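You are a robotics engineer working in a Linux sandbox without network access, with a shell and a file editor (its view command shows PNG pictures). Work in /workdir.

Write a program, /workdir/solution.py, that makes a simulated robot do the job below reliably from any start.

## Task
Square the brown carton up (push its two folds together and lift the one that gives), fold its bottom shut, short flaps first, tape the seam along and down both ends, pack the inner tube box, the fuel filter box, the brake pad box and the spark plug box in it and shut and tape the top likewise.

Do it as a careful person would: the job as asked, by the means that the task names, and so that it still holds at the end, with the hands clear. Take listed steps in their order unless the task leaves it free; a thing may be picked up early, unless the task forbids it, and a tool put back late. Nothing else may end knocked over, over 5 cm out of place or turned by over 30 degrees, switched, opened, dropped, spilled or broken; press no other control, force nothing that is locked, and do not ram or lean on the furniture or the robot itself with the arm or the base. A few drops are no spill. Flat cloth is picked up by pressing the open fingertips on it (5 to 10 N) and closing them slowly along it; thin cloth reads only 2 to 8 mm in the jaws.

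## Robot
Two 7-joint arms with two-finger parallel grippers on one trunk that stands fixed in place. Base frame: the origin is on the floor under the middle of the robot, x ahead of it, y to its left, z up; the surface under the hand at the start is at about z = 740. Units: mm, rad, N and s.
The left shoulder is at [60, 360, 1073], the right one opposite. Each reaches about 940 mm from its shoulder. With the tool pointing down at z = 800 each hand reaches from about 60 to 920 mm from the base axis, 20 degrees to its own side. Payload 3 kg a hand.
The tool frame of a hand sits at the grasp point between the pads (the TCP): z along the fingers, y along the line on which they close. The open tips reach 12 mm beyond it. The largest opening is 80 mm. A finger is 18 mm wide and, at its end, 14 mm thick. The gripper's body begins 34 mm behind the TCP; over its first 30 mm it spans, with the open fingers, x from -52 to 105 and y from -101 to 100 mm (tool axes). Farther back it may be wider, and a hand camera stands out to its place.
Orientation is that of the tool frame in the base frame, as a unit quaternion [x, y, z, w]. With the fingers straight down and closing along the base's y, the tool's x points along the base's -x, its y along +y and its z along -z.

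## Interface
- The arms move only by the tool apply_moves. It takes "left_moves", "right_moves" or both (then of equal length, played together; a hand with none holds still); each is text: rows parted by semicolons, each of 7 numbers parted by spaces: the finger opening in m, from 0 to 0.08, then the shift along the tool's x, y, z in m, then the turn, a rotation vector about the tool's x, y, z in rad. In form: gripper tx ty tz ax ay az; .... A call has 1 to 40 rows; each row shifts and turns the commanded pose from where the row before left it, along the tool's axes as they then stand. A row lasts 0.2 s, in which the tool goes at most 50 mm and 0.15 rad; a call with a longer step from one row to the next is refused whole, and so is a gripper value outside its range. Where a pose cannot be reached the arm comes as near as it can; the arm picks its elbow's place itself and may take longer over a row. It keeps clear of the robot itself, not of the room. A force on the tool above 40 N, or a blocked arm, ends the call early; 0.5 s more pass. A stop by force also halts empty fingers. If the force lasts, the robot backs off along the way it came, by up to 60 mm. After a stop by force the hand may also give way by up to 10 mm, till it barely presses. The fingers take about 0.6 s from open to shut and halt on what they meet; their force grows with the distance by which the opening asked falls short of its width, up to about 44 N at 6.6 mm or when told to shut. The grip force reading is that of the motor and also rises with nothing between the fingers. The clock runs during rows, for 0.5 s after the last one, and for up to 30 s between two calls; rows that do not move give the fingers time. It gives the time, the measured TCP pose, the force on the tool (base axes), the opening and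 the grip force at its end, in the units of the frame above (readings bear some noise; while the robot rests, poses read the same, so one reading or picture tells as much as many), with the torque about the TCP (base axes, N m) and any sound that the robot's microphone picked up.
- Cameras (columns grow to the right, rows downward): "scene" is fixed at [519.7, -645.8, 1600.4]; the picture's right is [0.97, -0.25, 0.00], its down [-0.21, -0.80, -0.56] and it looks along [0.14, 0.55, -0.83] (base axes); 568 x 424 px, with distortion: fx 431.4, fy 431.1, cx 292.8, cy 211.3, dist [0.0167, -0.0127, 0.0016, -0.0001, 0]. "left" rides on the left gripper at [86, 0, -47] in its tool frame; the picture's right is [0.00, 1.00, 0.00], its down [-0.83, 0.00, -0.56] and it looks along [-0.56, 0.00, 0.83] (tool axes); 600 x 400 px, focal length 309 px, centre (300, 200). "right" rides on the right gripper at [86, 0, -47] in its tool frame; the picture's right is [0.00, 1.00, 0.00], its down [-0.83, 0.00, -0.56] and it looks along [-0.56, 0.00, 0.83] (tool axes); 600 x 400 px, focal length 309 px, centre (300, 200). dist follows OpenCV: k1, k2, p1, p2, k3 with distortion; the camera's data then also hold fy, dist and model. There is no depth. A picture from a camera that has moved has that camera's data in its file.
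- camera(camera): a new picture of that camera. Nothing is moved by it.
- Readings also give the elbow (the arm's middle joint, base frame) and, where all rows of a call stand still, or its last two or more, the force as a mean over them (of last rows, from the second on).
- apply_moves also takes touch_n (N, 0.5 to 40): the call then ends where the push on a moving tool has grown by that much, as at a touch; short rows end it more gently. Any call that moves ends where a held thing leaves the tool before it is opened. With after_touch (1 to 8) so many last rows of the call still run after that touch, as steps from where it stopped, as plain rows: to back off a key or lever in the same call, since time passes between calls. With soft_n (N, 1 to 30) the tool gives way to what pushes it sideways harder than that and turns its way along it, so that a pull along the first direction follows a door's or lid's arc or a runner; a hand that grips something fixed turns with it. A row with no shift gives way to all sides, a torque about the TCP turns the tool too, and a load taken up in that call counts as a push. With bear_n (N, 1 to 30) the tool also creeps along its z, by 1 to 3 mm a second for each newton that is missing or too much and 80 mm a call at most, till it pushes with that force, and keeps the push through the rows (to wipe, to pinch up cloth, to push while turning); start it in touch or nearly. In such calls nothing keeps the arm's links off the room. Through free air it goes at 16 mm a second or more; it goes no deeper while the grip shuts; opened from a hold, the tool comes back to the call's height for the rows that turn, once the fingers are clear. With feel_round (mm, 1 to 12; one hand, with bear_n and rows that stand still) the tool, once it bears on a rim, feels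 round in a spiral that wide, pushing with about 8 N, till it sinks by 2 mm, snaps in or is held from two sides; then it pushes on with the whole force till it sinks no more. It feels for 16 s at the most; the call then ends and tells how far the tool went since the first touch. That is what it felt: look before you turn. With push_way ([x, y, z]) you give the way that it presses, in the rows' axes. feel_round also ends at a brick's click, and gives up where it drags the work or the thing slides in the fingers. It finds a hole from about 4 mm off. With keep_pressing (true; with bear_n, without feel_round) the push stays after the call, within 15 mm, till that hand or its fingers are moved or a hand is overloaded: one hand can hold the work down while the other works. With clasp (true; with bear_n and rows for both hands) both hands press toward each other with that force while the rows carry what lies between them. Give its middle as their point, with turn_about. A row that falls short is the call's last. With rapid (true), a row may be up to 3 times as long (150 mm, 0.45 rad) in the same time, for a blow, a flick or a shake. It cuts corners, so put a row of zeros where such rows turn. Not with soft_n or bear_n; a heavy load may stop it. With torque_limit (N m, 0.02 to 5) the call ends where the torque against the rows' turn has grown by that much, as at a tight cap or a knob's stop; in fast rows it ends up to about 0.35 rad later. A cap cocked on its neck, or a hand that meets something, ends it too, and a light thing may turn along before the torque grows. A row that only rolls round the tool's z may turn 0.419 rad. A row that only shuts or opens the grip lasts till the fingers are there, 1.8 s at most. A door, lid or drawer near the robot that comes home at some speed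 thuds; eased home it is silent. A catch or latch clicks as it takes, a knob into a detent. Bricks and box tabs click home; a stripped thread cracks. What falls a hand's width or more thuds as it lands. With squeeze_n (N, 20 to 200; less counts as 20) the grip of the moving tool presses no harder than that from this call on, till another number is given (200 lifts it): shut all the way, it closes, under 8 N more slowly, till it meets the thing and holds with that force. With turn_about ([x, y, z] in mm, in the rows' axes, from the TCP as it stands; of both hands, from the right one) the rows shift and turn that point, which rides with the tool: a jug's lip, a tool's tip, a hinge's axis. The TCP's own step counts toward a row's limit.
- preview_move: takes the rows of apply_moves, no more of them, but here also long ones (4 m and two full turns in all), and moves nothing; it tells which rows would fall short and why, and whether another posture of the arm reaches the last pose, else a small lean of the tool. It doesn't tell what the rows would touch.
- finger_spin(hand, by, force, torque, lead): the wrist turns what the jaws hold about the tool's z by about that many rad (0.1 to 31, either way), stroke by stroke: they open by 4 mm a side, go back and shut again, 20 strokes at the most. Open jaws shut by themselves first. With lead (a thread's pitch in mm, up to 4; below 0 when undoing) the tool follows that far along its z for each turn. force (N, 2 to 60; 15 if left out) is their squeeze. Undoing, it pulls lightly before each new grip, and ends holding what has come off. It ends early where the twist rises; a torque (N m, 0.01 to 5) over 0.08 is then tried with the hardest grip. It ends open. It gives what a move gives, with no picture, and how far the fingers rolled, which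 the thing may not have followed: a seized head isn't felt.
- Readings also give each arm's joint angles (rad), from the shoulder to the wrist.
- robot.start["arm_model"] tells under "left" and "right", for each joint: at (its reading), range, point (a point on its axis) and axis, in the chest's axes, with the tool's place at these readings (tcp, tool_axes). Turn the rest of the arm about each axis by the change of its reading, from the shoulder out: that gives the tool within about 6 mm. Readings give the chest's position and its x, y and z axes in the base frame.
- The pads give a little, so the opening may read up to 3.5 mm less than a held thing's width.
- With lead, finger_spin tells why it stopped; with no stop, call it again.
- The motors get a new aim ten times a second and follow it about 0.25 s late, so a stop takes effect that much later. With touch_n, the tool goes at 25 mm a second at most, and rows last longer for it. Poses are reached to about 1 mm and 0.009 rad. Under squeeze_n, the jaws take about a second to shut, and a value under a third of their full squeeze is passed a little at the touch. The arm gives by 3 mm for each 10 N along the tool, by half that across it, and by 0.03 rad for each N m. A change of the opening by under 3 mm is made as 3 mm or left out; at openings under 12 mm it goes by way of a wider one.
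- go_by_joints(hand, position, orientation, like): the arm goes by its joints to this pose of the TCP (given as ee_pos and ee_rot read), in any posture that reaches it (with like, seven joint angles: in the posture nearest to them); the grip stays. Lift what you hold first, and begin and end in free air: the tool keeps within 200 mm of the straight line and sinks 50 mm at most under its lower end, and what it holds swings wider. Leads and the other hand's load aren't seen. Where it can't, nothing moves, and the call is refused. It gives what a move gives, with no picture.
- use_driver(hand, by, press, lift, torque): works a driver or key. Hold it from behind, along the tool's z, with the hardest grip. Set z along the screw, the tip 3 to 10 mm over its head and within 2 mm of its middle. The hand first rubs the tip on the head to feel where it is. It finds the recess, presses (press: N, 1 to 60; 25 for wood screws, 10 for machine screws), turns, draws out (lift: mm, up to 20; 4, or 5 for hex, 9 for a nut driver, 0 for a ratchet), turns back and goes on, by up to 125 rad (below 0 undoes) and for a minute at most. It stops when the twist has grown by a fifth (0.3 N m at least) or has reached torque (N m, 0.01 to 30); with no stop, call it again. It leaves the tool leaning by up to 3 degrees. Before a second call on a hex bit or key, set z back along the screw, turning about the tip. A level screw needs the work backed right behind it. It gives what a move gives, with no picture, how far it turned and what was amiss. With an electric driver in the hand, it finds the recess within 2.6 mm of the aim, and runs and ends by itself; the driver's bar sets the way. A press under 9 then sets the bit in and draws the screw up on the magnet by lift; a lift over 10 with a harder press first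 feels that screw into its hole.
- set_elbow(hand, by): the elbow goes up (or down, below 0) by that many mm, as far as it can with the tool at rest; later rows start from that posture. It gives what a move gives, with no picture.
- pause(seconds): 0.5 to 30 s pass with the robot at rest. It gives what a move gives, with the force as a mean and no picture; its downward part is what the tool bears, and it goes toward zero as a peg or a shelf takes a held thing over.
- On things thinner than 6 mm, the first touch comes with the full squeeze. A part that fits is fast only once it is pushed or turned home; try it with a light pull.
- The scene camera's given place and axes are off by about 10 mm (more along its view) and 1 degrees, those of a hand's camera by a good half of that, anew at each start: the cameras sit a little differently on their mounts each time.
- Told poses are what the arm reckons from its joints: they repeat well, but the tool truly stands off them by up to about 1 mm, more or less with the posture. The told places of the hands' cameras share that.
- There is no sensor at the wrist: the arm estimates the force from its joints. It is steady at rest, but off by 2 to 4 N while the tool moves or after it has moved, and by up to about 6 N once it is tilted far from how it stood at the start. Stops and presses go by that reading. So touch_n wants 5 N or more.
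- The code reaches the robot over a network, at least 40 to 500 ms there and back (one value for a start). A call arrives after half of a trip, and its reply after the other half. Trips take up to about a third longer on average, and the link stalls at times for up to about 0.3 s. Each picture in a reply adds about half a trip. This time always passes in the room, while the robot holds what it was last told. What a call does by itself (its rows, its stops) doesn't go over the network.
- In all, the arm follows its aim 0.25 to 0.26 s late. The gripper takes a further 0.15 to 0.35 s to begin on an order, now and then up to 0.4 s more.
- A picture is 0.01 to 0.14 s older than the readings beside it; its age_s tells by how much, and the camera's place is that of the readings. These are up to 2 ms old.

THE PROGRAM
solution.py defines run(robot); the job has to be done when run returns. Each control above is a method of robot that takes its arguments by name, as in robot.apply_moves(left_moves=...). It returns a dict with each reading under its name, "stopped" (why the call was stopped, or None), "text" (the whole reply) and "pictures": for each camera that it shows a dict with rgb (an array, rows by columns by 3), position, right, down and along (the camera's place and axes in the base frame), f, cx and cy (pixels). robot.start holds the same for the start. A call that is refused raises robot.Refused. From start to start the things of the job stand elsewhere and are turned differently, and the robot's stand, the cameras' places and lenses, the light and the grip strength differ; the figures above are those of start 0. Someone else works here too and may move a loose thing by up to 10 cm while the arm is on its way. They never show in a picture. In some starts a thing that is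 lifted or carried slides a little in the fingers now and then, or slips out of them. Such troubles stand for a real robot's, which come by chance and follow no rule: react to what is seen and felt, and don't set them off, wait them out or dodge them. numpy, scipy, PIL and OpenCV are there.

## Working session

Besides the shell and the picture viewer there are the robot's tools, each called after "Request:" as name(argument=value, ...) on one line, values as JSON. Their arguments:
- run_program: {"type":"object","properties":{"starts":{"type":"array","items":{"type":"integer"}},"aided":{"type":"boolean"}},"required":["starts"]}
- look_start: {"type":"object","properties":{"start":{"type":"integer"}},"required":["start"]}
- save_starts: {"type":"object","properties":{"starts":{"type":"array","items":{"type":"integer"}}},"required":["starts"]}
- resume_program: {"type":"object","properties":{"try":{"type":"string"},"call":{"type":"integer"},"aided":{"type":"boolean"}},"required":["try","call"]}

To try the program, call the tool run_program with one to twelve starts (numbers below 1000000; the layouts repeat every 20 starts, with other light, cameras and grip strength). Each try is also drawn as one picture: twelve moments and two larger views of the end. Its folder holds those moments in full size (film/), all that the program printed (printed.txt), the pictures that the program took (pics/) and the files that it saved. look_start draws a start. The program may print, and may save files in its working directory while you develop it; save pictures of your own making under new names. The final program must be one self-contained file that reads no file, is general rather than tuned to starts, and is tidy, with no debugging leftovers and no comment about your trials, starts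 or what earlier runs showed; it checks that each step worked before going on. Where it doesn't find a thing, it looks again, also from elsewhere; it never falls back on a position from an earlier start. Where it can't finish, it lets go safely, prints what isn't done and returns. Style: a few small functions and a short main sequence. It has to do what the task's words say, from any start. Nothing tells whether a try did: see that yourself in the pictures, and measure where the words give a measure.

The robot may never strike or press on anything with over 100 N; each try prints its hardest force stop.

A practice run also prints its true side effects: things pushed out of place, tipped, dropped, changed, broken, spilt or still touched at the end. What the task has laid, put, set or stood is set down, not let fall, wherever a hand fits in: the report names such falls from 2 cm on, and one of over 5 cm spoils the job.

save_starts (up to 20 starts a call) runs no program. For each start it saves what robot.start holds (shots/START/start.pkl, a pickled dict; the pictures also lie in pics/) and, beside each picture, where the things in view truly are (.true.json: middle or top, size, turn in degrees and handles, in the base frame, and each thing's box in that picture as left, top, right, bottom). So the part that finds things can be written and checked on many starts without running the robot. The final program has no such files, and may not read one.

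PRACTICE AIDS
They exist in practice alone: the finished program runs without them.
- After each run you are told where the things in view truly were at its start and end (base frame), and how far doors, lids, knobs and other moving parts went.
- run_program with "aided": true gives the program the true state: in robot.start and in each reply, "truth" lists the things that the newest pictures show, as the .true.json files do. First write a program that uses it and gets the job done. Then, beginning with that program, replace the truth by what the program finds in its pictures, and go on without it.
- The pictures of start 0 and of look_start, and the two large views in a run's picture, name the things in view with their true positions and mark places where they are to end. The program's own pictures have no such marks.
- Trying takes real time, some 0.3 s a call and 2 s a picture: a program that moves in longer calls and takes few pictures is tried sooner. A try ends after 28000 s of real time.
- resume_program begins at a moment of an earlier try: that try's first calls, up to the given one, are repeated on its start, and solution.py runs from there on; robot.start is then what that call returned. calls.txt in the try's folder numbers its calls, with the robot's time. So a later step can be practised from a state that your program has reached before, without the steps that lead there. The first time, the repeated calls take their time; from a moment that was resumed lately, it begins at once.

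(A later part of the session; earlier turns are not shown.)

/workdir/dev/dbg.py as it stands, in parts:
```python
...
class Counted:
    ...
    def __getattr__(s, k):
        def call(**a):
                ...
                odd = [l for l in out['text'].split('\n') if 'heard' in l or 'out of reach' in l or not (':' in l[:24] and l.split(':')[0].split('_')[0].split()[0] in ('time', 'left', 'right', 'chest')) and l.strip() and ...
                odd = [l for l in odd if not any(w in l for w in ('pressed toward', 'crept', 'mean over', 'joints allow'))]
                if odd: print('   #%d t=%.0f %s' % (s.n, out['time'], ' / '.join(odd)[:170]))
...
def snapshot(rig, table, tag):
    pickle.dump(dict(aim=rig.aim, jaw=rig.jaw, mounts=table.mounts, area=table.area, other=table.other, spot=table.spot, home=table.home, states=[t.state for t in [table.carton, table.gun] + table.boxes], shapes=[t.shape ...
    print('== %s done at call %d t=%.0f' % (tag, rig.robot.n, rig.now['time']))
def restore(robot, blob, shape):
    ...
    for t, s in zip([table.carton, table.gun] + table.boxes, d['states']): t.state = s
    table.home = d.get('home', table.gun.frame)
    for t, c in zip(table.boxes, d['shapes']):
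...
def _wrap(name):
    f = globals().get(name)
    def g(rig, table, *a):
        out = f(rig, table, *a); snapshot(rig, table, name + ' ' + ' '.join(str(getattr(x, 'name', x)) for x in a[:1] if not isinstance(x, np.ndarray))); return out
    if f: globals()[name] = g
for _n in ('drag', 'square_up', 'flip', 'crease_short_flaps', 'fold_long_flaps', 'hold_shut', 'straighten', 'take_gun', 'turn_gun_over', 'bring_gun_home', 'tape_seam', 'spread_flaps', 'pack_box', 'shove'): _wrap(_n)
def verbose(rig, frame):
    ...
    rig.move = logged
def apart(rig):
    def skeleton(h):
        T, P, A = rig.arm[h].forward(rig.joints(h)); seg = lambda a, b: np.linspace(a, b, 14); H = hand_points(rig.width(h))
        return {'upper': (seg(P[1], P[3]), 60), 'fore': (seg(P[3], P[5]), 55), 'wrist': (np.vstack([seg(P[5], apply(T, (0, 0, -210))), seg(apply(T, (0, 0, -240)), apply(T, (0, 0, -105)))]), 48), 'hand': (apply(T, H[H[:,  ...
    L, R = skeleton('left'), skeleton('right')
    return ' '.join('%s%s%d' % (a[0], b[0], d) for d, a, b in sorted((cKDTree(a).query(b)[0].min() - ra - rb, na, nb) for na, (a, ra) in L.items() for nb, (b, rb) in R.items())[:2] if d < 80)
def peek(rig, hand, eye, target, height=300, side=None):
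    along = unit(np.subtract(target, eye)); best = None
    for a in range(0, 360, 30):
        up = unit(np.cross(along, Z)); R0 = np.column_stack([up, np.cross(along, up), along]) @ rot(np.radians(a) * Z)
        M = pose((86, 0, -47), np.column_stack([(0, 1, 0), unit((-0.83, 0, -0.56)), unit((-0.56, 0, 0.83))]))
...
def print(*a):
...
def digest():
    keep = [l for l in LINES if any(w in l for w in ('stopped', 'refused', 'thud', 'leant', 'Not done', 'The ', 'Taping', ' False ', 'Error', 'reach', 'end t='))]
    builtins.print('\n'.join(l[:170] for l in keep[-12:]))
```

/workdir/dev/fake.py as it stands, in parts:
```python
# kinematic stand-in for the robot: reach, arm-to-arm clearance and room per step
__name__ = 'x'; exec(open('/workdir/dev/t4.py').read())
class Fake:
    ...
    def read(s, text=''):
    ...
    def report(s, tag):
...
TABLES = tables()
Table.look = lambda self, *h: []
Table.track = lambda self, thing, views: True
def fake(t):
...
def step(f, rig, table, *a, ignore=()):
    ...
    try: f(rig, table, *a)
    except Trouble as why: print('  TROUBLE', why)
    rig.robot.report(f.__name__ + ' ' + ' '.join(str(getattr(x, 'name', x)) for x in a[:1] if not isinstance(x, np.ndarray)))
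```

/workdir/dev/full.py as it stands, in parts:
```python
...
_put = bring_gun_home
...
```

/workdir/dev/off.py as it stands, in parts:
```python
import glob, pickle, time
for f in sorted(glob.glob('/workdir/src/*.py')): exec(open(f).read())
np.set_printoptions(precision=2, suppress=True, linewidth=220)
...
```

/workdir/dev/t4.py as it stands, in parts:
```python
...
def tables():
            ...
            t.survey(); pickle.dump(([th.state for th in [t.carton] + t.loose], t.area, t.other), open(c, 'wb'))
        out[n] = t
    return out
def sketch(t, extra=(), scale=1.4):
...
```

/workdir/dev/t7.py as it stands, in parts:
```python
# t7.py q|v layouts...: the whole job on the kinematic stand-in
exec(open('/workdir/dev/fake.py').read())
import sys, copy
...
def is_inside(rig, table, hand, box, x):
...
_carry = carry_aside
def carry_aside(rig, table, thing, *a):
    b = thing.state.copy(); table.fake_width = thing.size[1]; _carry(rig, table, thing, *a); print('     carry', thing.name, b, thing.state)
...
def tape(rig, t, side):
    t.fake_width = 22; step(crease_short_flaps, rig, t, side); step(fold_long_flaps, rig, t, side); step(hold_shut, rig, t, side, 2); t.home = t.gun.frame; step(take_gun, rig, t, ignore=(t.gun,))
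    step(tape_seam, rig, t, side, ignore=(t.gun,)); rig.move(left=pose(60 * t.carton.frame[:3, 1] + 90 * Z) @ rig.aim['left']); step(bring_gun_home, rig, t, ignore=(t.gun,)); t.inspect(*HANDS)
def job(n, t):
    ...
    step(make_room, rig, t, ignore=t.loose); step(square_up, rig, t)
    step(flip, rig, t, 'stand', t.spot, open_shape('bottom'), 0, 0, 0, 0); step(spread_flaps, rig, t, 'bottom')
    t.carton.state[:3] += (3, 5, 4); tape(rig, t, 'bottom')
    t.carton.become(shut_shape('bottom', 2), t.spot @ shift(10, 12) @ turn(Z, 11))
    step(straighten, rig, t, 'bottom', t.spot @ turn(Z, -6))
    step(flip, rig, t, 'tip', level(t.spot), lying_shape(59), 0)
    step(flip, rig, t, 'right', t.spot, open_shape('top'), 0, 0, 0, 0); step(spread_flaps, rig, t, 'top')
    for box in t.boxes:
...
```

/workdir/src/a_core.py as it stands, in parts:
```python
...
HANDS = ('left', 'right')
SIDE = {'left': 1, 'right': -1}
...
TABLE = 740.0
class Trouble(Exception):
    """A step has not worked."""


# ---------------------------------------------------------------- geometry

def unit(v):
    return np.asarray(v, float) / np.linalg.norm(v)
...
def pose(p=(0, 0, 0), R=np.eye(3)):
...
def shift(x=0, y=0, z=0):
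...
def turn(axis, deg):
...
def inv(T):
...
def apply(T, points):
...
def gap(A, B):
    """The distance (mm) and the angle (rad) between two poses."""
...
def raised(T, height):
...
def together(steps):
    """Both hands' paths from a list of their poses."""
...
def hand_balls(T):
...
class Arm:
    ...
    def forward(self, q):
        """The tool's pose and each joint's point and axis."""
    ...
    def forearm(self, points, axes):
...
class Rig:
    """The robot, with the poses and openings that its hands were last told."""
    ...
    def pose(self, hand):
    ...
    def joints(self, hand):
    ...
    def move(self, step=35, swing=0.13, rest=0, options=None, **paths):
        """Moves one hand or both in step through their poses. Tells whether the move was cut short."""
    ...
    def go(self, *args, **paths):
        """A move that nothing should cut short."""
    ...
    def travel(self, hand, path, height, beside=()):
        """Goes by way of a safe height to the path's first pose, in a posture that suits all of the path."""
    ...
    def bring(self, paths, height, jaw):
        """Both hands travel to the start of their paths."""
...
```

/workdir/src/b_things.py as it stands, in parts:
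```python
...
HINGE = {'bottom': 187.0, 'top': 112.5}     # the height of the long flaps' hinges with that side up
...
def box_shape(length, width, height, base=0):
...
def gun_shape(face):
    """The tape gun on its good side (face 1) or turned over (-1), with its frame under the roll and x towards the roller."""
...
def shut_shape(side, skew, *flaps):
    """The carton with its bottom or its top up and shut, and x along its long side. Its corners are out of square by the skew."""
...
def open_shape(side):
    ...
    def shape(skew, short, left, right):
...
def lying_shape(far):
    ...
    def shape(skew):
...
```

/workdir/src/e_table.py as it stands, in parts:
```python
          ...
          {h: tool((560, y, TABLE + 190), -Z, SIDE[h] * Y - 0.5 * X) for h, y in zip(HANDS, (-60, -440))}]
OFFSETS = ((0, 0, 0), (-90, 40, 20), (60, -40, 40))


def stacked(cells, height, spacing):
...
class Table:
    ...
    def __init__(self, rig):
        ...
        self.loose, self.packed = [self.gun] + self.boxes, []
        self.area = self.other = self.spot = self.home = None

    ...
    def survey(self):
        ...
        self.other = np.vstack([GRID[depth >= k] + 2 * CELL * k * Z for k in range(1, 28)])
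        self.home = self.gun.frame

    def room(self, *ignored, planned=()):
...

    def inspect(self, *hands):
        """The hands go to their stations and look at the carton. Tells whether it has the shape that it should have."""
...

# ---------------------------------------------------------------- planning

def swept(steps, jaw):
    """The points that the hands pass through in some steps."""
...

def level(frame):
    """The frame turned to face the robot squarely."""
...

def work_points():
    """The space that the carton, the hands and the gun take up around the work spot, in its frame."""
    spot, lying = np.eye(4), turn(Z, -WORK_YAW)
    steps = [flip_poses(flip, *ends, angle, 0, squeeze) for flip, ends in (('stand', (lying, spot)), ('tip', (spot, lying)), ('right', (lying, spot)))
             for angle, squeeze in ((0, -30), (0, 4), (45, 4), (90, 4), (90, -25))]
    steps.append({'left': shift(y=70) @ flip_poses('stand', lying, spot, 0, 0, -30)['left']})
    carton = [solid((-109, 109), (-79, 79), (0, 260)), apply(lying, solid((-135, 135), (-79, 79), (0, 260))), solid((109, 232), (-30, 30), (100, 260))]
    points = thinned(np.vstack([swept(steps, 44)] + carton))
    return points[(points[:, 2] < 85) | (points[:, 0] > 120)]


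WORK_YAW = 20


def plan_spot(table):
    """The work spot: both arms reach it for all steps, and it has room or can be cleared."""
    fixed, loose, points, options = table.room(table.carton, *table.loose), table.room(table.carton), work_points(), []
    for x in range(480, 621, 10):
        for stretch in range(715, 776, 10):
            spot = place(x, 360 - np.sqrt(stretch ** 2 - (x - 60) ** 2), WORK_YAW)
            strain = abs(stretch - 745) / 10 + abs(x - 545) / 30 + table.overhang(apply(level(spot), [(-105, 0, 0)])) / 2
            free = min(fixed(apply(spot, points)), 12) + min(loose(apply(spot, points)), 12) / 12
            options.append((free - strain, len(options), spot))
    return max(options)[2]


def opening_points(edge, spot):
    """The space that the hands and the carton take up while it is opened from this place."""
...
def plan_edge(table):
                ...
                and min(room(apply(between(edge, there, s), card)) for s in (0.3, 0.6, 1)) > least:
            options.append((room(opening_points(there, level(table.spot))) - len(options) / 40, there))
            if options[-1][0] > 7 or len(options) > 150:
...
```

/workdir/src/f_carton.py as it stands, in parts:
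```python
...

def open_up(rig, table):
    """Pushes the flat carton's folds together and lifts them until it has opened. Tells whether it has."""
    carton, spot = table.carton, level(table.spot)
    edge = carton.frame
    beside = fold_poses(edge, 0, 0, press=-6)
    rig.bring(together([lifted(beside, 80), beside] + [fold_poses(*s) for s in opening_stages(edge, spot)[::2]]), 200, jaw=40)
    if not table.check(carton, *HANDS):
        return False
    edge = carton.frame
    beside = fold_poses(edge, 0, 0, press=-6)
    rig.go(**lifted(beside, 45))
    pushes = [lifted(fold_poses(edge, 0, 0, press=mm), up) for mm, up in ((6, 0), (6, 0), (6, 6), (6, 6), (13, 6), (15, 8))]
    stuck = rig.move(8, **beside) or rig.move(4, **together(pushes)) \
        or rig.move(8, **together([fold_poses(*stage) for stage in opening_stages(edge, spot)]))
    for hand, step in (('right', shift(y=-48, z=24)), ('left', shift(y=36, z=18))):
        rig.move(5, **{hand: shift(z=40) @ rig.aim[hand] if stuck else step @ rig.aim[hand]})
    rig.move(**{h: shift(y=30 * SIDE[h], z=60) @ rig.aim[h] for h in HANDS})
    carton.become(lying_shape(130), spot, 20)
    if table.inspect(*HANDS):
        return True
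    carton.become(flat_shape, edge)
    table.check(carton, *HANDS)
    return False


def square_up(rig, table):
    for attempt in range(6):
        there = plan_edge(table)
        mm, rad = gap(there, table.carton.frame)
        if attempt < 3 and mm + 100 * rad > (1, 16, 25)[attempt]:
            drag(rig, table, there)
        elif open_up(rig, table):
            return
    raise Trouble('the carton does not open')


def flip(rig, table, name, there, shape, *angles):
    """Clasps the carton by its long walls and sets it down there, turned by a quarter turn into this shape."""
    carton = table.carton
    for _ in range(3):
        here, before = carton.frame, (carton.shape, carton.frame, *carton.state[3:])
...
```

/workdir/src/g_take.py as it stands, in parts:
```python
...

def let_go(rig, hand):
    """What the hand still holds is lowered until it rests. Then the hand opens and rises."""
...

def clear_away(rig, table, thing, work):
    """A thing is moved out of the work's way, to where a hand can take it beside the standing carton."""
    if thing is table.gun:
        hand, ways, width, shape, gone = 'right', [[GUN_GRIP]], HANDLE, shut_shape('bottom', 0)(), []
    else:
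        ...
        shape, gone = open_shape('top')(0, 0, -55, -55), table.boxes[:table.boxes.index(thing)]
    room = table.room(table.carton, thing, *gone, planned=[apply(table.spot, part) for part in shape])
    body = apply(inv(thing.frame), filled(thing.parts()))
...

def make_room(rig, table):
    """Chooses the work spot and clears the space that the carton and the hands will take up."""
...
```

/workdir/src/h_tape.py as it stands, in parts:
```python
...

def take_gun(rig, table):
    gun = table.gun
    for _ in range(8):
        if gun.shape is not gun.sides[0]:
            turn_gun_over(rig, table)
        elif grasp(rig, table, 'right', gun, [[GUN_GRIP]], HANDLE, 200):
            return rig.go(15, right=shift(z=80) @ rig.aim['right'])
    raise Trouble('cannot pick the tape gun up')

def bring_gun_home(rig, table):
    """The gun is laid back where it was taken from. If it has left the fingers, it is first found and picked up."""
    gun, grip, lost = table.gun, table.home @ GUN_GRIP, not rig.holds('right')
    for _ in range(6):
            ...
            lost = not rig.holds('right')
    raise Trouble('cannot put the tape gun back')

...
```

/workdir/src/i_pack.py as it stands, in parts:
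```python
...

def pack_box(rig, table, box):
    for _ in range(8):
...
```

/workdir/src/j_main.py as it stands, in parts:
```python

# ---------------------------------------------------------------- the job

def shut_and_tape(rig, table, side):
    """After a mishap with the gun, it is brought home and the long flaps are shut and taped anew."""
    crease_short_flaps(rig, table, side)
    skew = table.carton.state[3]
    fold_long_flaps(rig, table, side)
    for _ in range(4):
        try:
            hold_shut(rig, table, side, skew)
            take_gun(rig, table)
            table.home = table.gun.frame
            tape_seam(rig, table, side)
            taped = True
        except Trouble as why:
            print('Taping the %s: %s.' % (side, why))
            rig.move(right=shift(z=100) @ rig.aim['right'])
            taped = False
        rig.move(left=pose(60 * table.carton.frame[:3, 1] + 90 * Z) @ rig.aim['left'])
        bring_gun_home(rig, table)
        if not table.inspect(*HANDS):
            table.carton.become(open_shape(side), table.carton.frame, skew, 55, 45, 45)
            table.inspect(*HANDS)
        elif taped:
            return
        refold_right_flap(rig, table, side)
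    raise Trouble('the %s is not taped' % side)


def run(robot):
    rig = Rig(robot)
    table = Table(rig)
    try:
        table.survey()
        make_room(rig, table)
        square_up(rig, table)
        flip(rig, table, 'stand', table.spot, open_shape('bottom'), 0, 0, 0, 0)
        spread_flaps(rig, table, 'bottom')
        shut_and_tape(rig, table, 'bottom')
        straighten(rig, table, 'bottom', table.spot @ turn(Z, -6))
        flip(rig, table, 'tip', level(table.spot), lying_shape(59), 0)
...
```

```bash
cd /workdir && python3 - <<'E'
def edit(p, *pairs):
    p='/workdir/src/'+p; s=open(p).read()
    for a,b in pairs:
        assert a in s, (p, a)
        s=s.replace(a,b)
    open(p,'w').write(s)
def between(p, a, b, new):
    p='/workdir/src/'+p; s=open(p).read(); i=s.index(a); j=s.index(b, i) if b else len(s)
    open(p,'w').write(s[:i]+new+s[j:])

edit('a_core.py', ('''    """A step has not worked."""
''','''    """A step has not worked."""


class Failure(Exception):
    """The job cannot be finished."""
'''))
s=open('/workdir/src/a_core.py').read()
s+='''
    def let_go(self):
        """What a hand still holds is lowered until it rests. Then the hands rise."""
        for hand in reversed(HANDS):
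            if self.holds(hand):
                here = self.pose(hand)
                self.move(10, options={'touch_n': 8}, **{hand: shift(z=TABLE + 15 - here[2, 3]) @ here})
                self.grip(**{hand: min(80, self.width(hand) + 10)})
            self.move(**{hand: shift(y=20 * SIDE[hand], z=100) @ self.aim[hand]})


def persistent(step):
    """A step that has not worked is begun anew, after the hands have let go."""
    def attempts(rig, *args):
        for _ in range(6):
            try:
                return step(rig, *args)
            except Trouble as trouble:
                why = str(trouble)
                print('Trying again: %s.' % why)
                rig.let_go()
        raise Failure(why)
    return attempts
'''
open('/workdir/src/a_core.py','w').write(s)

between('e_table.py', '    def inspect(self', '\n\n# ---------------------------------------------------------------- planning', '''    def stand(self, side):
        """Where the carton stands while this side is shut."""
        return self.spot @ turn(Z, WORK_YAW[side])

    def inspect(self, *others, hands=HANDS):
        """The hands look at the carton from beside it. Tells whether it is as it should be; else it is found in
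        one of the other states, which are given as the arguments of `become`."""
        carton = self.carton
        expected = carton.shape, carton.frame, *carton.state[3:]
        for offset in OFFSETS:
            for hand in hands:
                self.rig.travel(hand, [shift(*offset) @ station(self.stand('bottom'), hand)], 290)
            views, fits = self.look(*hands), []
            for state in (expected, *others):
                carton.become(*state)
                if self.track(carton, views):
                    fits.append((agreement(carton, views) + 0.1 * (state is expected), state is expected, carton.shape, carton.state))
                    if fits[-1][0] > 0.95:
                        break
            if fits:
                _, well, carton.shape, carton.state = max(fits, key=lambda entry: entry[0])
                return well
        raise Failure('cannot make the carton out')
''')
between('e_table.py', 'def level(frame)', 'def opening_points', '''def work_points():
    """The space that the carton, the hands and the gun take up around the work spot, in its frame."""
    lying, bottom, taped, top = (turn(Z, yaw) for yaw in (0, WORK_YAW['bottom'], WORK_YAW['taped'], WORK_YAW['top']))
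    steps = [flip_poses(flip, *ends, angle, 0, squeeze) for flip, *ends in (('stand', lying, bottom), ('tip', taped, lying), ('right', lying, top))
             for angle, squeeze in ((0, -30), (0, 4), (45, 4), (90, 4), (90, -25))]
    steps.append({'left': shift(y=70) @ flip_poses('stand', lying, bottom, 0, 0, -30)['left']})
    carton, gun = solid((-109, 109), (-79, 79), (0, 260)), solid((109, 232), (-30, 30), (100, 260))
    points = thinned(np.vstack([swept(steps, 44), solid((-135, 135), (-79, 79), (0, 260)), apply(top, carton), apply(top, gun)]))
    return points[(points[:, 2] < 85) | (points[:, 0] > 120)]


def plan_spot(table):
    """The work spot: both arms reach it for all steps, and it has room or can be cleared."""
    fixed, loose, points, options = table.room(table.carton, *table.loose), table.room(table.carton), work_points(), []
    for x in range(480, 621, 10):
        for stretch in range(715, 776, 10):
            spot = place(x, 360 - np.sqrt(stretch ** 2 - (x - 60) ** 2), 0)
            strain = abs(stretch - 745) / 10 + abs(x - 560) / 30 + table.overhang(apply(spot, [(-105, 0, 0)])) / 2
            free = min(fixed(apply(spot, points)), 12) + min(loose(apply(spot, points)), 12) / 24
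            options.append((free - strain, spot))
    return max(options, key=lambda option: option[0])[1]


''')
edit('e_table.py', ('level(table.spot)', 'table.spot'), ("OFFSETS = ((0, 0, 0), (-90, 40, 20), (60, -40, 40))\n", "OFFSETS = ((0, 0, 0), (-90, 40, 20), (60, -40, 40))\nWORK_YAW = {'bottom': 20, 'taped': 14, 'top': 25}\n"),
     ("        self.area = self.other = self.spot = self.home = None", "        self.area = self.other = self.spot = self.origin = self.home = None"), ("        self.home = self.gun.frame\n", "        self.origin = self.home = self.gun.frame\n"))
edit('g_take.py', ('level(table.spot)', 'table.spot'),
     ("hand, ways, width, shape, gone = 'right', [[GUN_GRIP]], HANDLE, shut_shape('bottom', 0)(), []", "hand, ways, width, shape, gone = 'right', [[GUN_GRIP]], HANDLE, shut_shape('bottom', 0)(), []"),
     ("planned=[apply(table.spot, part) for part in shape]", "planned=[apply(table.stand('top'), part) for part in shape]"),
     ("def make_room(rig, table):", "@persistent\ndef make_room(rig, table):"))
between('g_take.py', 'def let_go', 'def carry_aside', '')

between('f_carton.py', 'def open_up', None, '''def open_up(rig, table):
    """Pushes the flat carton's folds together and lifts them until it has opened."""
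    carton, spot = table.carton, table.spot
    beside = fold_poses(carton.frame, 0, 0, press=-6)
    rig.bring(together([lifted(beside, 80), beside] + [fold_poses(*s) for s in opening_stages(carton.frame, spot)[::2]]), 200, jaw=40)
    if not table.check(carton, *HANDS):
        raise Trouble('the carton has been moved')
    edge = carton.frame
    beside = fold_poses(edge, 0, 0, press=-6)
    rig.go(**lifted(beside, 45))
    pushes = [lifted(fold_poses(edge, 0, 0, press=mm), up) for mm, up in ((6, 0), (6, 0), (6, 6), (6, 6), (13, 6), (15, 8))]
    stuck = rig.move(8, **beside) or rig.move(4, **together(pushes)) \\
        or rig.move(8, **together([fold_poses(*stage) for stage in opening_stages(edge, spot)]))
    for hand, step in (('right', shift(y=-48, z=24)), ('left', shift(y=36, z=18))):
        rig.move(5, **{hand: shift(z=40) @ rig.aim[hand] if stuck else step @ rig.aim[hand]})
    rig.move(**{h: shift(y=30 * SIDE[h], z=60) @ rig.aim[h] for h in HANDS})
    carton.become(lying_shape(130), spot, 20)
    if not table.inspect((flat_shape, edge)):
        raise Trouble('the carton has not opened')


@persistent
def square_up(rig, table):
    for tolerance in (1, 16, 25):
        there = plan_edge(table)
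        mm, rad = gap(there, table.carton.frame)
        if mm + 100 * rad < tolerance:
            break
        drag(rig, table, there)
    open_up(rig, table)


@persistent
def flip(rig, table, name, there, shape, *angles):
    """Clasps the carton by its long walls and sets it down there, turned by a quarter turn into this shape."""
    carton = table.carton
    here, before = carton.frame, (carton.shape, carton.frame, *carton.state[3:])
    lean = 0 if name == 'tip' else np.tan(np.radians(carton.state[3]))
    near = flip_poses(name, here @ shift(y=155 * lean), there, 0, 0, -6 - 30 * abs(lean))
    wide = {h: here @ shift(y=SIDE[h] * (22 + max(0, SIDE[h] * 50 * lean))) @ inv(here) @ T for h, T in near.items()}
    held, way = flip_poses(name, here, there, 0, 0, 4), flip_way(name, here, there)
    rig.bring(together([lifted(wide, 100), wide] + way), 300, jaw=44)
    cut = rig.move(**wide) or rig.move(10, **near) or rig.move(4, **held) \\
        or rig.move(15, 0.08, 0, {'clasp': True, 'bear_n': 14}, **together(way))
    if cut:
        rig.move(5, **{h: rig.aim[h] @ shift(z=-25) for h in HANDS})
    else:
        rig.move(5, **together([flip_poses(name, here, there, 90, 1, squeeze) for squeeze in (-4, -25)]))
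    rig.move(**lifted(rig.aim, 60))
    carton.become(shape, there, *angles)
    if not table.inspect(before):
        raise Trouble('the carton has not turned over')


@persistent
def straighten(rig, table, side, there, tolerance):
    """If the standing carton is off its place, both hands slide it there between them."""
    carton, z = table.carton, max(HINGE[side] - 55, 90)
    for _ in range(3):
        mm, rad = gap(carton.frame, there)
        if max(mm, 210 * rad) < tolerance:
            return
        wide = wall_poses(carton.frame, z, 15)
        way = [wall_poses(frame, z, mm) for frame, mm in ((carton.frame, -1), (there, -1), (there, 15))]
        rig.bring(together([lifted(wide, 80), wide] + way), HINGE[side] + 110, jaw=80)
        if not rig.move(**wide):
            rig.move(5, 0.03, **together(way))
        rig.move(**lifted(rig.aim, 80))
        carton.become(carton.shape, there, *carton.state[3:])
        table.inspect()


def rim_of(table, side):
    return table.carton.frame @ shift(z=HINGE[side])


def flap_states(table, side, skew):
    """The carton with its flaps at each stage of their folding."""
    stages = (0, 0, 0), (0, -52, -52), (58, -52, -52), (58, -52, 45), (58, 45, 45), (85, 80, 80)
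    return [(open_shape(side), table.carton.frame, skew, *angles) for angles in stages]


@persistent
def spread_flaps(rig, table, side):
    """The long flaps are bent outward until they stay out of the hands' way."""
    arc = [spread_poses(rim_of(table, side), angle) for angle in (-10, *range(0, 111, 10), 90, 70, 50, 35)]
    rig.bring(together([lifted(arc[0], 50)] + arc), HINGE[side] + 140, jaw=60)
    if not rig.move(15, **arc[0]):
        rig.move(15, **together(arc[1:]))
    rig.move(**lifted(rig.aim, 70))
    table.carton.state[5:] = -52
    table.inspect(flap_states(table, side, table.carton.state[3])[0])
    if table.carton.state[5:].max() > -40:
        raise Trouble('the long flaps do not stay spread')


def crease_short_flaps(rig, table, side):
    """Both short flaps are folded past shut, so that they stay well folded."""
    arc = [short_flap_poses(rim_of(table, side), *step) for step in SHORT_ARC]
    rig.bring(together([lifted(arc[0], 50)] + arc), HINGE[side] + 140, jaw=80)
    rig.go(**arc[0])
    rig.go(12, **together(arc[1:]))
    rig.go(**lifted(rig.aim, 70))
    table.carton.state[4] = 58
    if not table.inspect(flap_states(table, side, table.carton.state[3])[1]):
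        raise Trouble('the short flaps have not folded')


def fold_long_flaps(rig, table, side):
    """The left hand holds the short flaps down for the right long flap, which the right hand then keeps shut, and folds the left one."""
    rim, height = rim_of(table, side), HINGE[side] + 120
    left, right = ([long_flap_pose(rim, hand, *step) for step in LONG_ARC] for hand in HANDS)
    holds = [short_hold(rim, 60), short_hold(rim, -2)] if table.carton.state[5] < -35 else []
    rig.jaw.update(left=80, right=40)
    rig.travel('right', [shift(z=40) @ right[0]] + right, height, holds + [left[-2]])
    rig.travel('left', (holds or [shift(z=100) @ left[0]]) + left, height, right[-2:])
    for z, rig.jaw['left'] in ((24, 80), (12, 73), (-2, 66)) if holds else ():
        rig.go(10, left=short_hold(rim, z))
    rig.go(right=right[0])
    rig.go(12, right=right[1:-1])
    rig.go(6, right=right[-1])
    if holds:
        rig.go(left=[short_hold(rim, z, y) for y, z in ((52, 16), (88, 50), (120, 100))])
    rig.jaw['left'] = 40
    rig.go(left=[raised(left[0], HINGE[side] + 100), left[0]])
    rig.go(12, left=left[1:-1] + [left[-3], left[-5], shift(z=70) @ left[-5]])


def hold_shut(rig, table, side, skew):
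    """The left hand takes over from the right one and holds both long flaps down."""
    rim = rim_of(table, side)
    ends = [end_hold(rim, z, y) for y, z in END_ARC]
    rig.jaw['left'] = 80
    rig.travel('left', ends + step_aside(rim), HINGE[side] + 120)
    rig.go(left=ends[1])
    rig.go(8, left=ends[2:])
    rig.go(right=rim @ shift(y=-60, z=80) @ inv(rim) @ rig.aim['right'])
    table.carton.become(shut_shape(side, skew), table.carton.frame)
    if not table.inspect(*flap_states(table, side, skew)[2:5], hands=['right']):
        raise Trouble('the flaps are not shut')
''')
between('i_pack.py', 'def pack_box', None, '''@persistent
def pack_box(rig, table, box):
    hand = 'left' if apply(inv(table.carton.frame), box.frame[:3, 3])[1] > -60 else 'right'
    grip, put, rest = plan_packing(rig, table, hand, box)
    width = box.size[1]
    if not grasp(rig, table, hand, box, box_ways(grip), width, 20):
        raise Trouble('the %s is not in the fingers' % box.name)
    try:
        rig.travel(hand, [shift(z=60) @ put, put], 280)
        rig.move(8, options={'touch_n': 8}, **{hand: put})
        rig.grip(**{hand: width + 10})
        box.become(box_shape(*box.size, rest), put @ inv(grip))
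    except Trouble as why:
        print('The %s: %s.' % (box.name, why))
        rig.let_go()
    if not is_inside(rig, table, hand, box, apply(inv(table.carton.frame), put[:3, 3])[0]):
        table.seek(box, *HANDS)
        table.inspect()
        raise Trouble('the %s is not in the carton' % box.name)
''')
open('/workdir/src/j_main.py','w').write('''

# ---------------------------------------------------------------- the job

def shut_and_tape(rig, table, side):
    """After a mishap the gun is brought home, and the flaps are shut from where they stand and taped anew."""
    carton, skew = table.carton, table.carton.state[3]
    for _ in range(6):
        try:
            if carton.state[5:].max() < -35:
                crease_short_flaps(rig, table, side)
                skew = carton.state[3]
            fold_long_flaps(rig, table, side)
            hold_shut(rig, table, side, skew)
            take_gun(rig, table)
            tape_seam(rig, table, side)
            taped = True
        except Trouble as why:
            print('Shutting the %s: %s.' % (side, why))
            rig.move(right=shift(z=100) @ rig.aim['right'])
            taped = False
        rig.move(left=pose(60 * carton.frame[:3, 1] + 90 * Z) @ rig.aim['left'])
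        bring_gun_home(rig, table, last=taped and side == 'top')
        stages = flap_states(table, side, skew)
        carton.become(*((shut_shape(side, skew), carton.frame) if taped else stages[4]))
        if table.inspect(*stages[1:5 if taped else 6]) and taped:
            return
    raise Failure('the %s is not taped' % side)


def run(robot):
    rig = Rig(robot)
    table = Table(rig)
    try:
        table.survey()
        make_room(rig, table)
        square_up(rig, table)
        flip(rig, table, 'stand', table.stand('bottom'), open_shape('bottom'), 0, 0, 0, 0)
        straighten(rig, table, 'bottom', table.stand('bottom'), 35)
        spread_flaps(rig, table, 'bottom')
        shut_and_tape(rig, table, 'bottom')
        straighten(rig, table, 'bottom', table.stand('taped'), 15)
        flip(rig, table, 'tip', table.spot, lying_shape(59), 0)
        flip(rig, table, 'right', table.stand('top'), open_shape('top'), 0, 0, 0, 0)
        straighten(rig, table, 'top', table.stand('top'), 35)
        spread_flaps(rig, table, 'top')
        for box in table.boxes:
            pack_box(rig, table, box)
        table.inspect()
        shut_and_tape(rig, table, 'top')
    except (Trouble, Failure) as why:
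        print('Not done: %s.' % why)
        rig.let_go()
''')
edit('h_tape.py', ('''        elif grasp(rig, table, 'right', gun, [[GUN_GRIP]], HANDLE, 200):
''','''        elif grasp(rig, table, 'right', gun, [[GUN_GRIP]], HANDLE, 200):
'''), ('''def bring_gun_home(rig, table):
    """The gun is laid back where it was taken from. If it has left the fingers, it is first found and picked up."""
    gun, grip, lost''','''def bring_gun_home(rig, table, last):
    """The gun is laid back where it was taken from or, the last time, where it lay at first if there is room. If it has
    left the fingers, it is first found and picked up."""
    if last and plan_take(rig, 'right', table.room(table.gun), table.origin, [[GUN_GRIP]], HANDLE, 12):
        table.home = table.origin
    gun, grip, lost'''), ("raise Trouble('cannot put the tape gun back')", "raise Failure('cannot put the tape gun back')"))
edit('j_main.py', ("            take_gun(rig, table)\n", "            take_gun(rig, table)\n            table.home = table.gun.frame\n"))
edit('g_take.py', ("        clear_away(rig, table, thing, work)\n", "        clear_away(rig, table, thing, work)\n    table.home = table.gun.frame\n"))
E
python3 - <<'E'
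p='/workdir/dev/t7.py'; s=open(p).read()
s=s.replace("step(bring_gun_home, rig, t, ignore=(t.gun,)); t.inspect(*HANDS)","step(bring_gun_home, rig, t, side == 'top', ignore=(t.gun,)); t.inspect()").replace("t.inspect(*HANDS)","t.inspect()")
s=s.replace("'stand', t.spot,","'stand', t.stand('bottom'),").replace("t.spot @ shift(10, 12) @ turn(Z, 11)","t.stand('bottom') @ shift(10, 12) @ turn(Z, 11)").replace("'bottom', t.spot @ turn(Z, -6))","'bottom', t.stand('taped'), 15)").replace("level(t.spot)","t.spot").replace("'right', t.spot,","'right', t.stand('top'),")
s=s.replace("step(spread_flaps, rig, t, 'top')","step(spread_flaps, rig, t, 'top'); t.carton.state[:3] += (-2, -3, -3)")
open(p,'w').write(s)
p='/workdir/dev/fake.py'; s=open(p).read()
s=s.replace("Table.track = lambda","agreement = lambda thing, views: 1.0\nTable.track = lambda").replace("except Trouble as why: print('  TROUBLE', why)","except (Trouble, Failure) as why: print('  TROUBLE', why)")
s=s.replace("rig.robot.report(f.__name__ + ' '","rig.robot.report(next(k for k, v in globals().items() if v is f) + ' '").replace("if not isinstance(x, np.ndarray)))","if not isinstance(x, (np.ndarray, bool))))")
open(p,'w').write(s)
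p='/workdir/dev/dbg.py'; s=open(p).read()
s=s.replace("home=table.home,","home=table.home, origin=table.origin,").replace("table.home = d.get('home', table.gun.frame)","table.home = d.get('home', table.gun.frame); table.origin = d.get('origin', table.home)")
s=s.replace("'pack_box', 'shove')","'pack_box', 'make_room', 'carry_aside')").replace("def g(rig, table, *a):\n        out = f(rig, table, *a)","def g(rig, table, *a, **k):\n        out = f(rig, table, *a, **k)")
s=s.replace("'mean over', 'joints allow'))]","'mean over', 'joints allow', 'stops so far'))]")
a=s.index('def apart(rig):'); b=s.index('def peek(')
s=s[:a]+'''def apart(rig):
    def skeleton(h):
        T, P, A = rig.arm[h].forward(rig.joints(h)); H = hand_points(rig.width(h)); H = H[H[:, 2] > -105][::2]
        return {'fore': rig.arm[h].forearm(P, A), 'wrist': hand_balls(T)[:3], 'hand': np.c_[apply(T, H), np.zeros(len(H))]}
    L, R = skeleton('left'), skeleton('right')
    return ' '.join('%s%s%d' % (a[0], b[0], d) for d, a, b in sorted(((cdist(a[:, :3], b[:, :3]) - a[:, 3:] - b[:, 3]).min(), na, nb) for na, a in L.items() for nb, b in R.items())[:2] if d < 50)
_shove = shove
def shove(rig, table, hand, thing, suits):
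    b = thing.state.copy(); ok = _shove(rig, table, hand, thing, suits); print('== shove', thing.name, ok, thing.state - b); return ok
'''+s[b:]
s=s.replace("'Not done', 'The ', 'Taping',","'Not done', 'The ', 'Shutting', 'Trying',")
open(p,'w').write(s)
p='/workdir/dev/full.py'; s=open(p).read()
s=s.replace("def bring_gun_home(rig, table):\n    _put(rig, table)","def bring_gun_home(rig, table, last):\n    _put(rig, table, last)")
open(p,'w').write(s)
E
(python3 dev/t7.py q 0 1 2 3 4 5 6 7 8 9 > /tmp/a.txt 2>&1 & python3 dev/t7.py q 10 11 12 13 14 15 16 17 18 19 > /tmp/b.txt 2>&1; wait); cat /tmp/a.txt /tmp/b.txt | cut -c1-150 | sed 's/^ *//' | tr '\n' ';' | sed 's/layout/\nL/g'
```

```text
L 0 [ 560.   -192.29];shove spark plug box [77.78 77.78];Traceback (most recent call last):;File "/workdir/dev/t7.py", line 32, in <module>;for n in map(int, sys.argv[2:]): job(n, TABLES[n]);~~~^^^^^^^^^^^^^^;File "/workdir/dev/t7.py", line 31, in job;t.inspect(); tape(rig, t, 'top'); print('   cpu %.0f' % (time.time() - t0)) if VERBOSE else 0;~~~~^^^^^^^^^^^^^^^;File "/workdir/dev/t7.py", line 19, in tape;step(tape_seam, rig, t, side, ignore=(t.gun,)); rig.move(left=pose(60 * t.carton.frame[:3, 1] + 90 * Z) @ rig.aim['left']); step(bring_gun_home, r;~~~~^^^^^^^^^^^^^^^^^^;File "<string>", line 61, in step;File "<string>", line 38, in bring_gun_home;File "<string>", line 20, in plan_take;ValueError: matmul: Input operand 0 does not have enough dimensions (has 0, gufunc core with signature (n?,k),(k,m?)->(n?,m?) requires 1);
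L 10 [ 560.   -192.29];shove fuel filter box [-14.14  14.14];shove inner tube box [80.  0.];shove brake pad box [10.   17.32];Traceback (most recent call last):;File "/workdir/dev/t7.py", line 32, in <module>;for n in map(int, sys.argv[2:]): job(n, TABLES[n]);~~~^^^^^^^^^^^^^^;File "/workdir/dev/t7.py", line 31, in job;t.inspect(); tape(rig, t, 'top'); print('   cpu %.0f' % (time.time() - t0)) if VERBOSE else 0;~~~~^^^^^^^^^^^^^^^;File "/workdir/dev/t7.py", line 19, in tape;step(tape_seam, rig, t, side, ignore=(t.gun,)); rig.move(left=pose(60 * t.carton.frame[:3, 1] + 90 * Z) @ rig.aim['left']); step(bring_gun_home, r;~~~~^^^^^^^^^^^^^^^^^^;File "<string>", line 61, in step;File "<string>", line 38, in bring_gun_home;File "<string>", line 20, in plan_take;ValueError: matmul: Input operand 0 does not have enough dimensions (has 0, gufunc core with signature (n?,k),(k,m?)->(n?,m?) requires 1);
```

```bash
cd /workdir && python3 - <<'E'
p='/workdir/dev/t4.py'; s=open(p).read()
s=s.replace("        out[n] = t\n","        out[n] = t; t.origin = t.home = t.gun.frame\n")
open(p,'w').write(s)
p='/workdir/src/h_tape.py'; s=open(p).read()
s=s.replace('''    if last and plan_take(rig, 'right', table.room(table.gun), table.origin, [[GUN_GRIP]], HANDLE, 12):
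''','''    room, body = table.room(table.gun), apply(table.origin, np.vstack(gun_shape(1)()))
    if last and room(body) > 12 and plan_take(rig, 'right', room, table.origin, [[GUN_GRIP]], HANDLE, 12):
''')
open(p,'w').write(s)
E
(python3 dev/t7.py q 0 1 2 3 4 5 6 7 8 9 > /tmp/a.txt 2>&1 & python3 dev/t7.py q 10 11 12 13 14 15 16 17 18 19 > /tmp/b.txt 2>&1; wait); cat /tmp/a.txt /tmp/b.txt | cut -c1-150 | sed 's/^ *//; s/  */ /g' | tr '\n' ';' | sed 's/layout/\nL/g'
```

```text
L 0 [ 560. -192.29];shove spark plug box [77.78 77.78];
L 1 [ 560. -192.29];shove inner tube box [17.32 10. ];
L 2 [ 560. -192.29];shove tape gun [ 67.18 -67.18];
L 3 [ 560. -192.29];shove tape gun [ 17.5 -30.31];shove inner tube box NO PLAN;carry inner tube box [ 780.2 -120.94 -39.37] [ 780.2 -120.94 -39.37];shove fuel filter box [ 0. 80.];shove brake pad box [47.5 82.27];shove inner tube box NO PLAN;carry inner tube box [ 780.2 -120.94 -39.37] [ 780.2 -120.94 -39.37];shove inner tube box NO PLAN;carry inner tube box [ 780.2 -120.94 -39.37] [ 780.2 -120.94 -39.37];drag [-15. 0. 0.];shove inner tube box NO PLAN;Trying again: there is no room to take the inner tube box.;shove inner tube box NO PLAN;Trying again: there is no room to take the inner tube box.;shove inner tube box NO PLAN;Trying again: there is no room to take the inner tube box.;shove inner tube box NO PLAN;Trying again: there is no room to take the inner tube box.;!! call 168 out of reach right;shove inner tube box NO PLAN;Trying again: there is no room to take the inner tube box.;!! call 170 out of reach right;!! call 171 out of reach left;shove inner tube box NO PLAN;Trying again: there is no room to take the inner tube box.;!! call 172 out of reach right;!! call 173 out of reach left;TROUBLE there is no room to take the inner tube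 box;
L 4 [ 560. -192.29];shove spark plug box [-25. 43.3];shove brake pad box [20. 0.];
L 5 [ 560. -192.29];shove inner tube box [ 0. 20.];shove tape gun [-56.29 -32.5 ];
L 6 [ 590. -163.57];shove brake pad box [16.82 62.79];
L 7 [ 560. -192.29];
L 8 [ 560. -192.29];drag [-15. 15. 0.];
L 9 [ 560. -192.29];shove inner tube box NO PLAN;carry inner tube box [662.88 -18.85 33.44] [662.88 -18.85 33.44];shove spark plug box [67.18 67.18];shove brake pad box [-43.3 25. ];shove inner tube box NO PLAN;carry inner tube box [662.88 -18.85 33.44] [662.88 -18.85 33.44];shove inner tube box NO PLAN;carry inner tube box [662.88 -18.85 33.44] [662.88 -18.85 33.44];drag [-15. 0. 10.];!! square_up t= 81 ease (0.3, 'l14') near (113, 'fore', 'fore', 14) room (3, 'l15') hops 0;
L 10 [ 560. -192.29];shove fuel filter box [-14.14 14.14];shove inner tube box [80. 0.];shove brake pad box [10. 17.32];
L 11 [ 560. -192.29];shove tape gun [ 17.5 -30.31];shove brake pad box [-9.06 33.81];shove inner tube box NO PLAN;carry inner tube box [611.63 -54.96 -62.96] [611.63 -54.96 -62.96];shove spark plug box NO PLAN;carry spark plug box [503.33 -83.87 43.56] [670. 40. 20.];shove inner tube box NO PLAN;carry inner tube box [611.63 -54.96 -62.96] [611.63 -54.96 -62.96];shove inner tube box NO PLAN;carry inner tube box [611.63 -54.96 -62.96] [611.63 -54.96 -62.96];drag [-15. 15. 0.];!! square_up t=106 ease (0.27, 'r24') near (171, 'hand', 'wrist', 30) room (3, 'l28') hops 2;shove inner tube box NO PLAN;Trying again: there is no room to take the inner tube box.;shove inner tube box NO PLAN;Trying again: there is no room to take the inner tube box.;shove inner tube box NO PLAN;Trying again: there is no room to take the inner tube box.;shove inner tube box NO PLAN;Trying again: there is no room to take the inner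 tube box.;!! call 175 out of reach right;shove inner tube box NO PLAN;Trying again: there is no room to take the inner tube box.;!! call 177 out of reach right;!! call 178 out of reach left;shove inner tube box NO PLAN;Trying again: there is no room to take the inner tube box.;!! call 179 out of reach right;!! call 180 out of reach left;TROUBLE there is no room to take the inner tube box;
L 12 [ 560. -192.29];shove spark plug box [10. 17.32];
L 13 [ 560. -192.29];shove tape gun [ 0. -50.];
L 14 [ 580. -173.5];shove inner tube box [80. 0.];shove fuel filter box [ 0. 35.];shove spark plug box NO PLAN;carry spark plug box [564.28 -56.25 14.53] [770. 80. -70.];
L 15 [ 530. -218.04];drag [15. 0. 0.];
L 16 [ 560. -192.29];shove inner tube box [43.3 25. ];shove spark plug box NO PLAN;shove spark plug box [-10. 17.32];carry spark plug box [461.64 -94.78 -86.4 ] [451.64 -77.46 -86.4 ];shove spark plug box NO PLAN;carry spark plug box [451.64 -77.46 -86.4 ] [570. 60. -70.];
L 17 [ 560. -192.29];shove inner tube box [14.14 14.14];drag [-15. 0. 0.];
L 18 [ 560. -192.29];shove inner tube box [108.25 62.5 ];shove spark plug box [98.99 98.99];drag [-30. 15. -0.];
L 19 [ 560. -192.29];
```

```bash
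cd /workdir && cat > dev/t15.py <<'E'
exec(open('/workdir/dev/fake.py').read())
ims = []
for n in (3, 9, 11):
    t = TABLES[n]; robot, rig = fake(t); t.spot = plan_spot(t); box = t.boxes[0]
    W = np.vstack([apply(t.spot, work_points()), opening_points(plan_edge(t), t.spot)])
    parts = [apply(t.stand('top'), p) for p in open_shape('top')(0, 0, -55, -55)]; room = t.room(t.carton, box, planned=parts); now = t.room(box)
    print(n, box.state, 'work', room_from(W)(filled(box.parts())))
    for g in BOX_GRIPS + ((0, 52, 6),):
        print('  ', g, [(round(room(apply(box.frame @ w[0], hand_points(68)))), round(now(apply(box.frame @ w[0], hand_points(68)))), [round(reach(rig, h, box.frame @ w[0]), 2) for h in HANDS]) for w in box_ways(box_grip(box, *g))])
    print('   press', [max(round(reach(rig, 'left', shove_pose(box, yaw, lean)), 2) for yaw in range(0, 360, 40)) for lean in (0, 25, -25)])
    ims.append(sketch(t, [(filled(parts), (90, 0, 90)), (W[W[:, 2] < TABLE + 55], (255, 0, 255))], 2.4))
cv2.imwrite('/workdir/v/a.png', np.hstack(ims))
E
python3 dev/t15.py | sed 's/np.float64//g'
```

```text
3 [ 780.2  -120.94  -39.37] work 25.0
   (0, 25, 2) [(7, 25, [-9.0, (0.07)]), (25, 25, [-9.0, (0.25)])]
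   (24, 14, 7) [(1, 19, [(0.5), (0.01)]), (25, 25, [-9.0, -9.0])]
   (35, 6, 3) [(1, 15, [(0.5), (0.01)]), (25, 25, [-9.0, -9.0])]
   (0, 52, 6) [(20, 25, [-9.0, (0.12)]), (20, 25, [-9.0, (0.16)])]
   press [-9.0, (0.09), (0.09)]
9 [662.88 -18.85  33.44] work 7.90816897444386
   (0, 25, 2) [(2, 25, [(0.5), (0.01)]), (1, 25, [(0.5), (0.01)])]
   (24, 14, 7) [(0, 19, [(0.5), (0.07)]), (20, 20, [(0.43), -9.0])]
   (35, 6, 3) [(0, 15, [(0.5), (0.2)]), (9, 9, [(-0.03), -9.0])]
   (0, 52, 6) [(8, 25, [(0.5), (0.01)]), (1, 25, [(0.5), (0.01)])]
   press [(0.5), (0.5), (0.5)]
11 [611.63 -54.96 -62.96] work 0.8260015206986463
   (0, 25, 2) [(0, 17, [(0.46), (0.01)]), (1, 25, [(0.5), (0.02)])]
   (24, 14, 7) [(1, 17, [(0.5), (0.01)]), (0, 25, [-9.0, (0.07)])]
   (35, 6, 3) [(1, 21, [(0.5), (0.01)]), (1, 25, [-9.0, (0.16)])]
   (0, 52, 6) [(0, 20, [(0.45), (0.01)]), (0, 20, [(0.5), (0.01)])]
   press [(0.5), (0.5), (0.5)]
```

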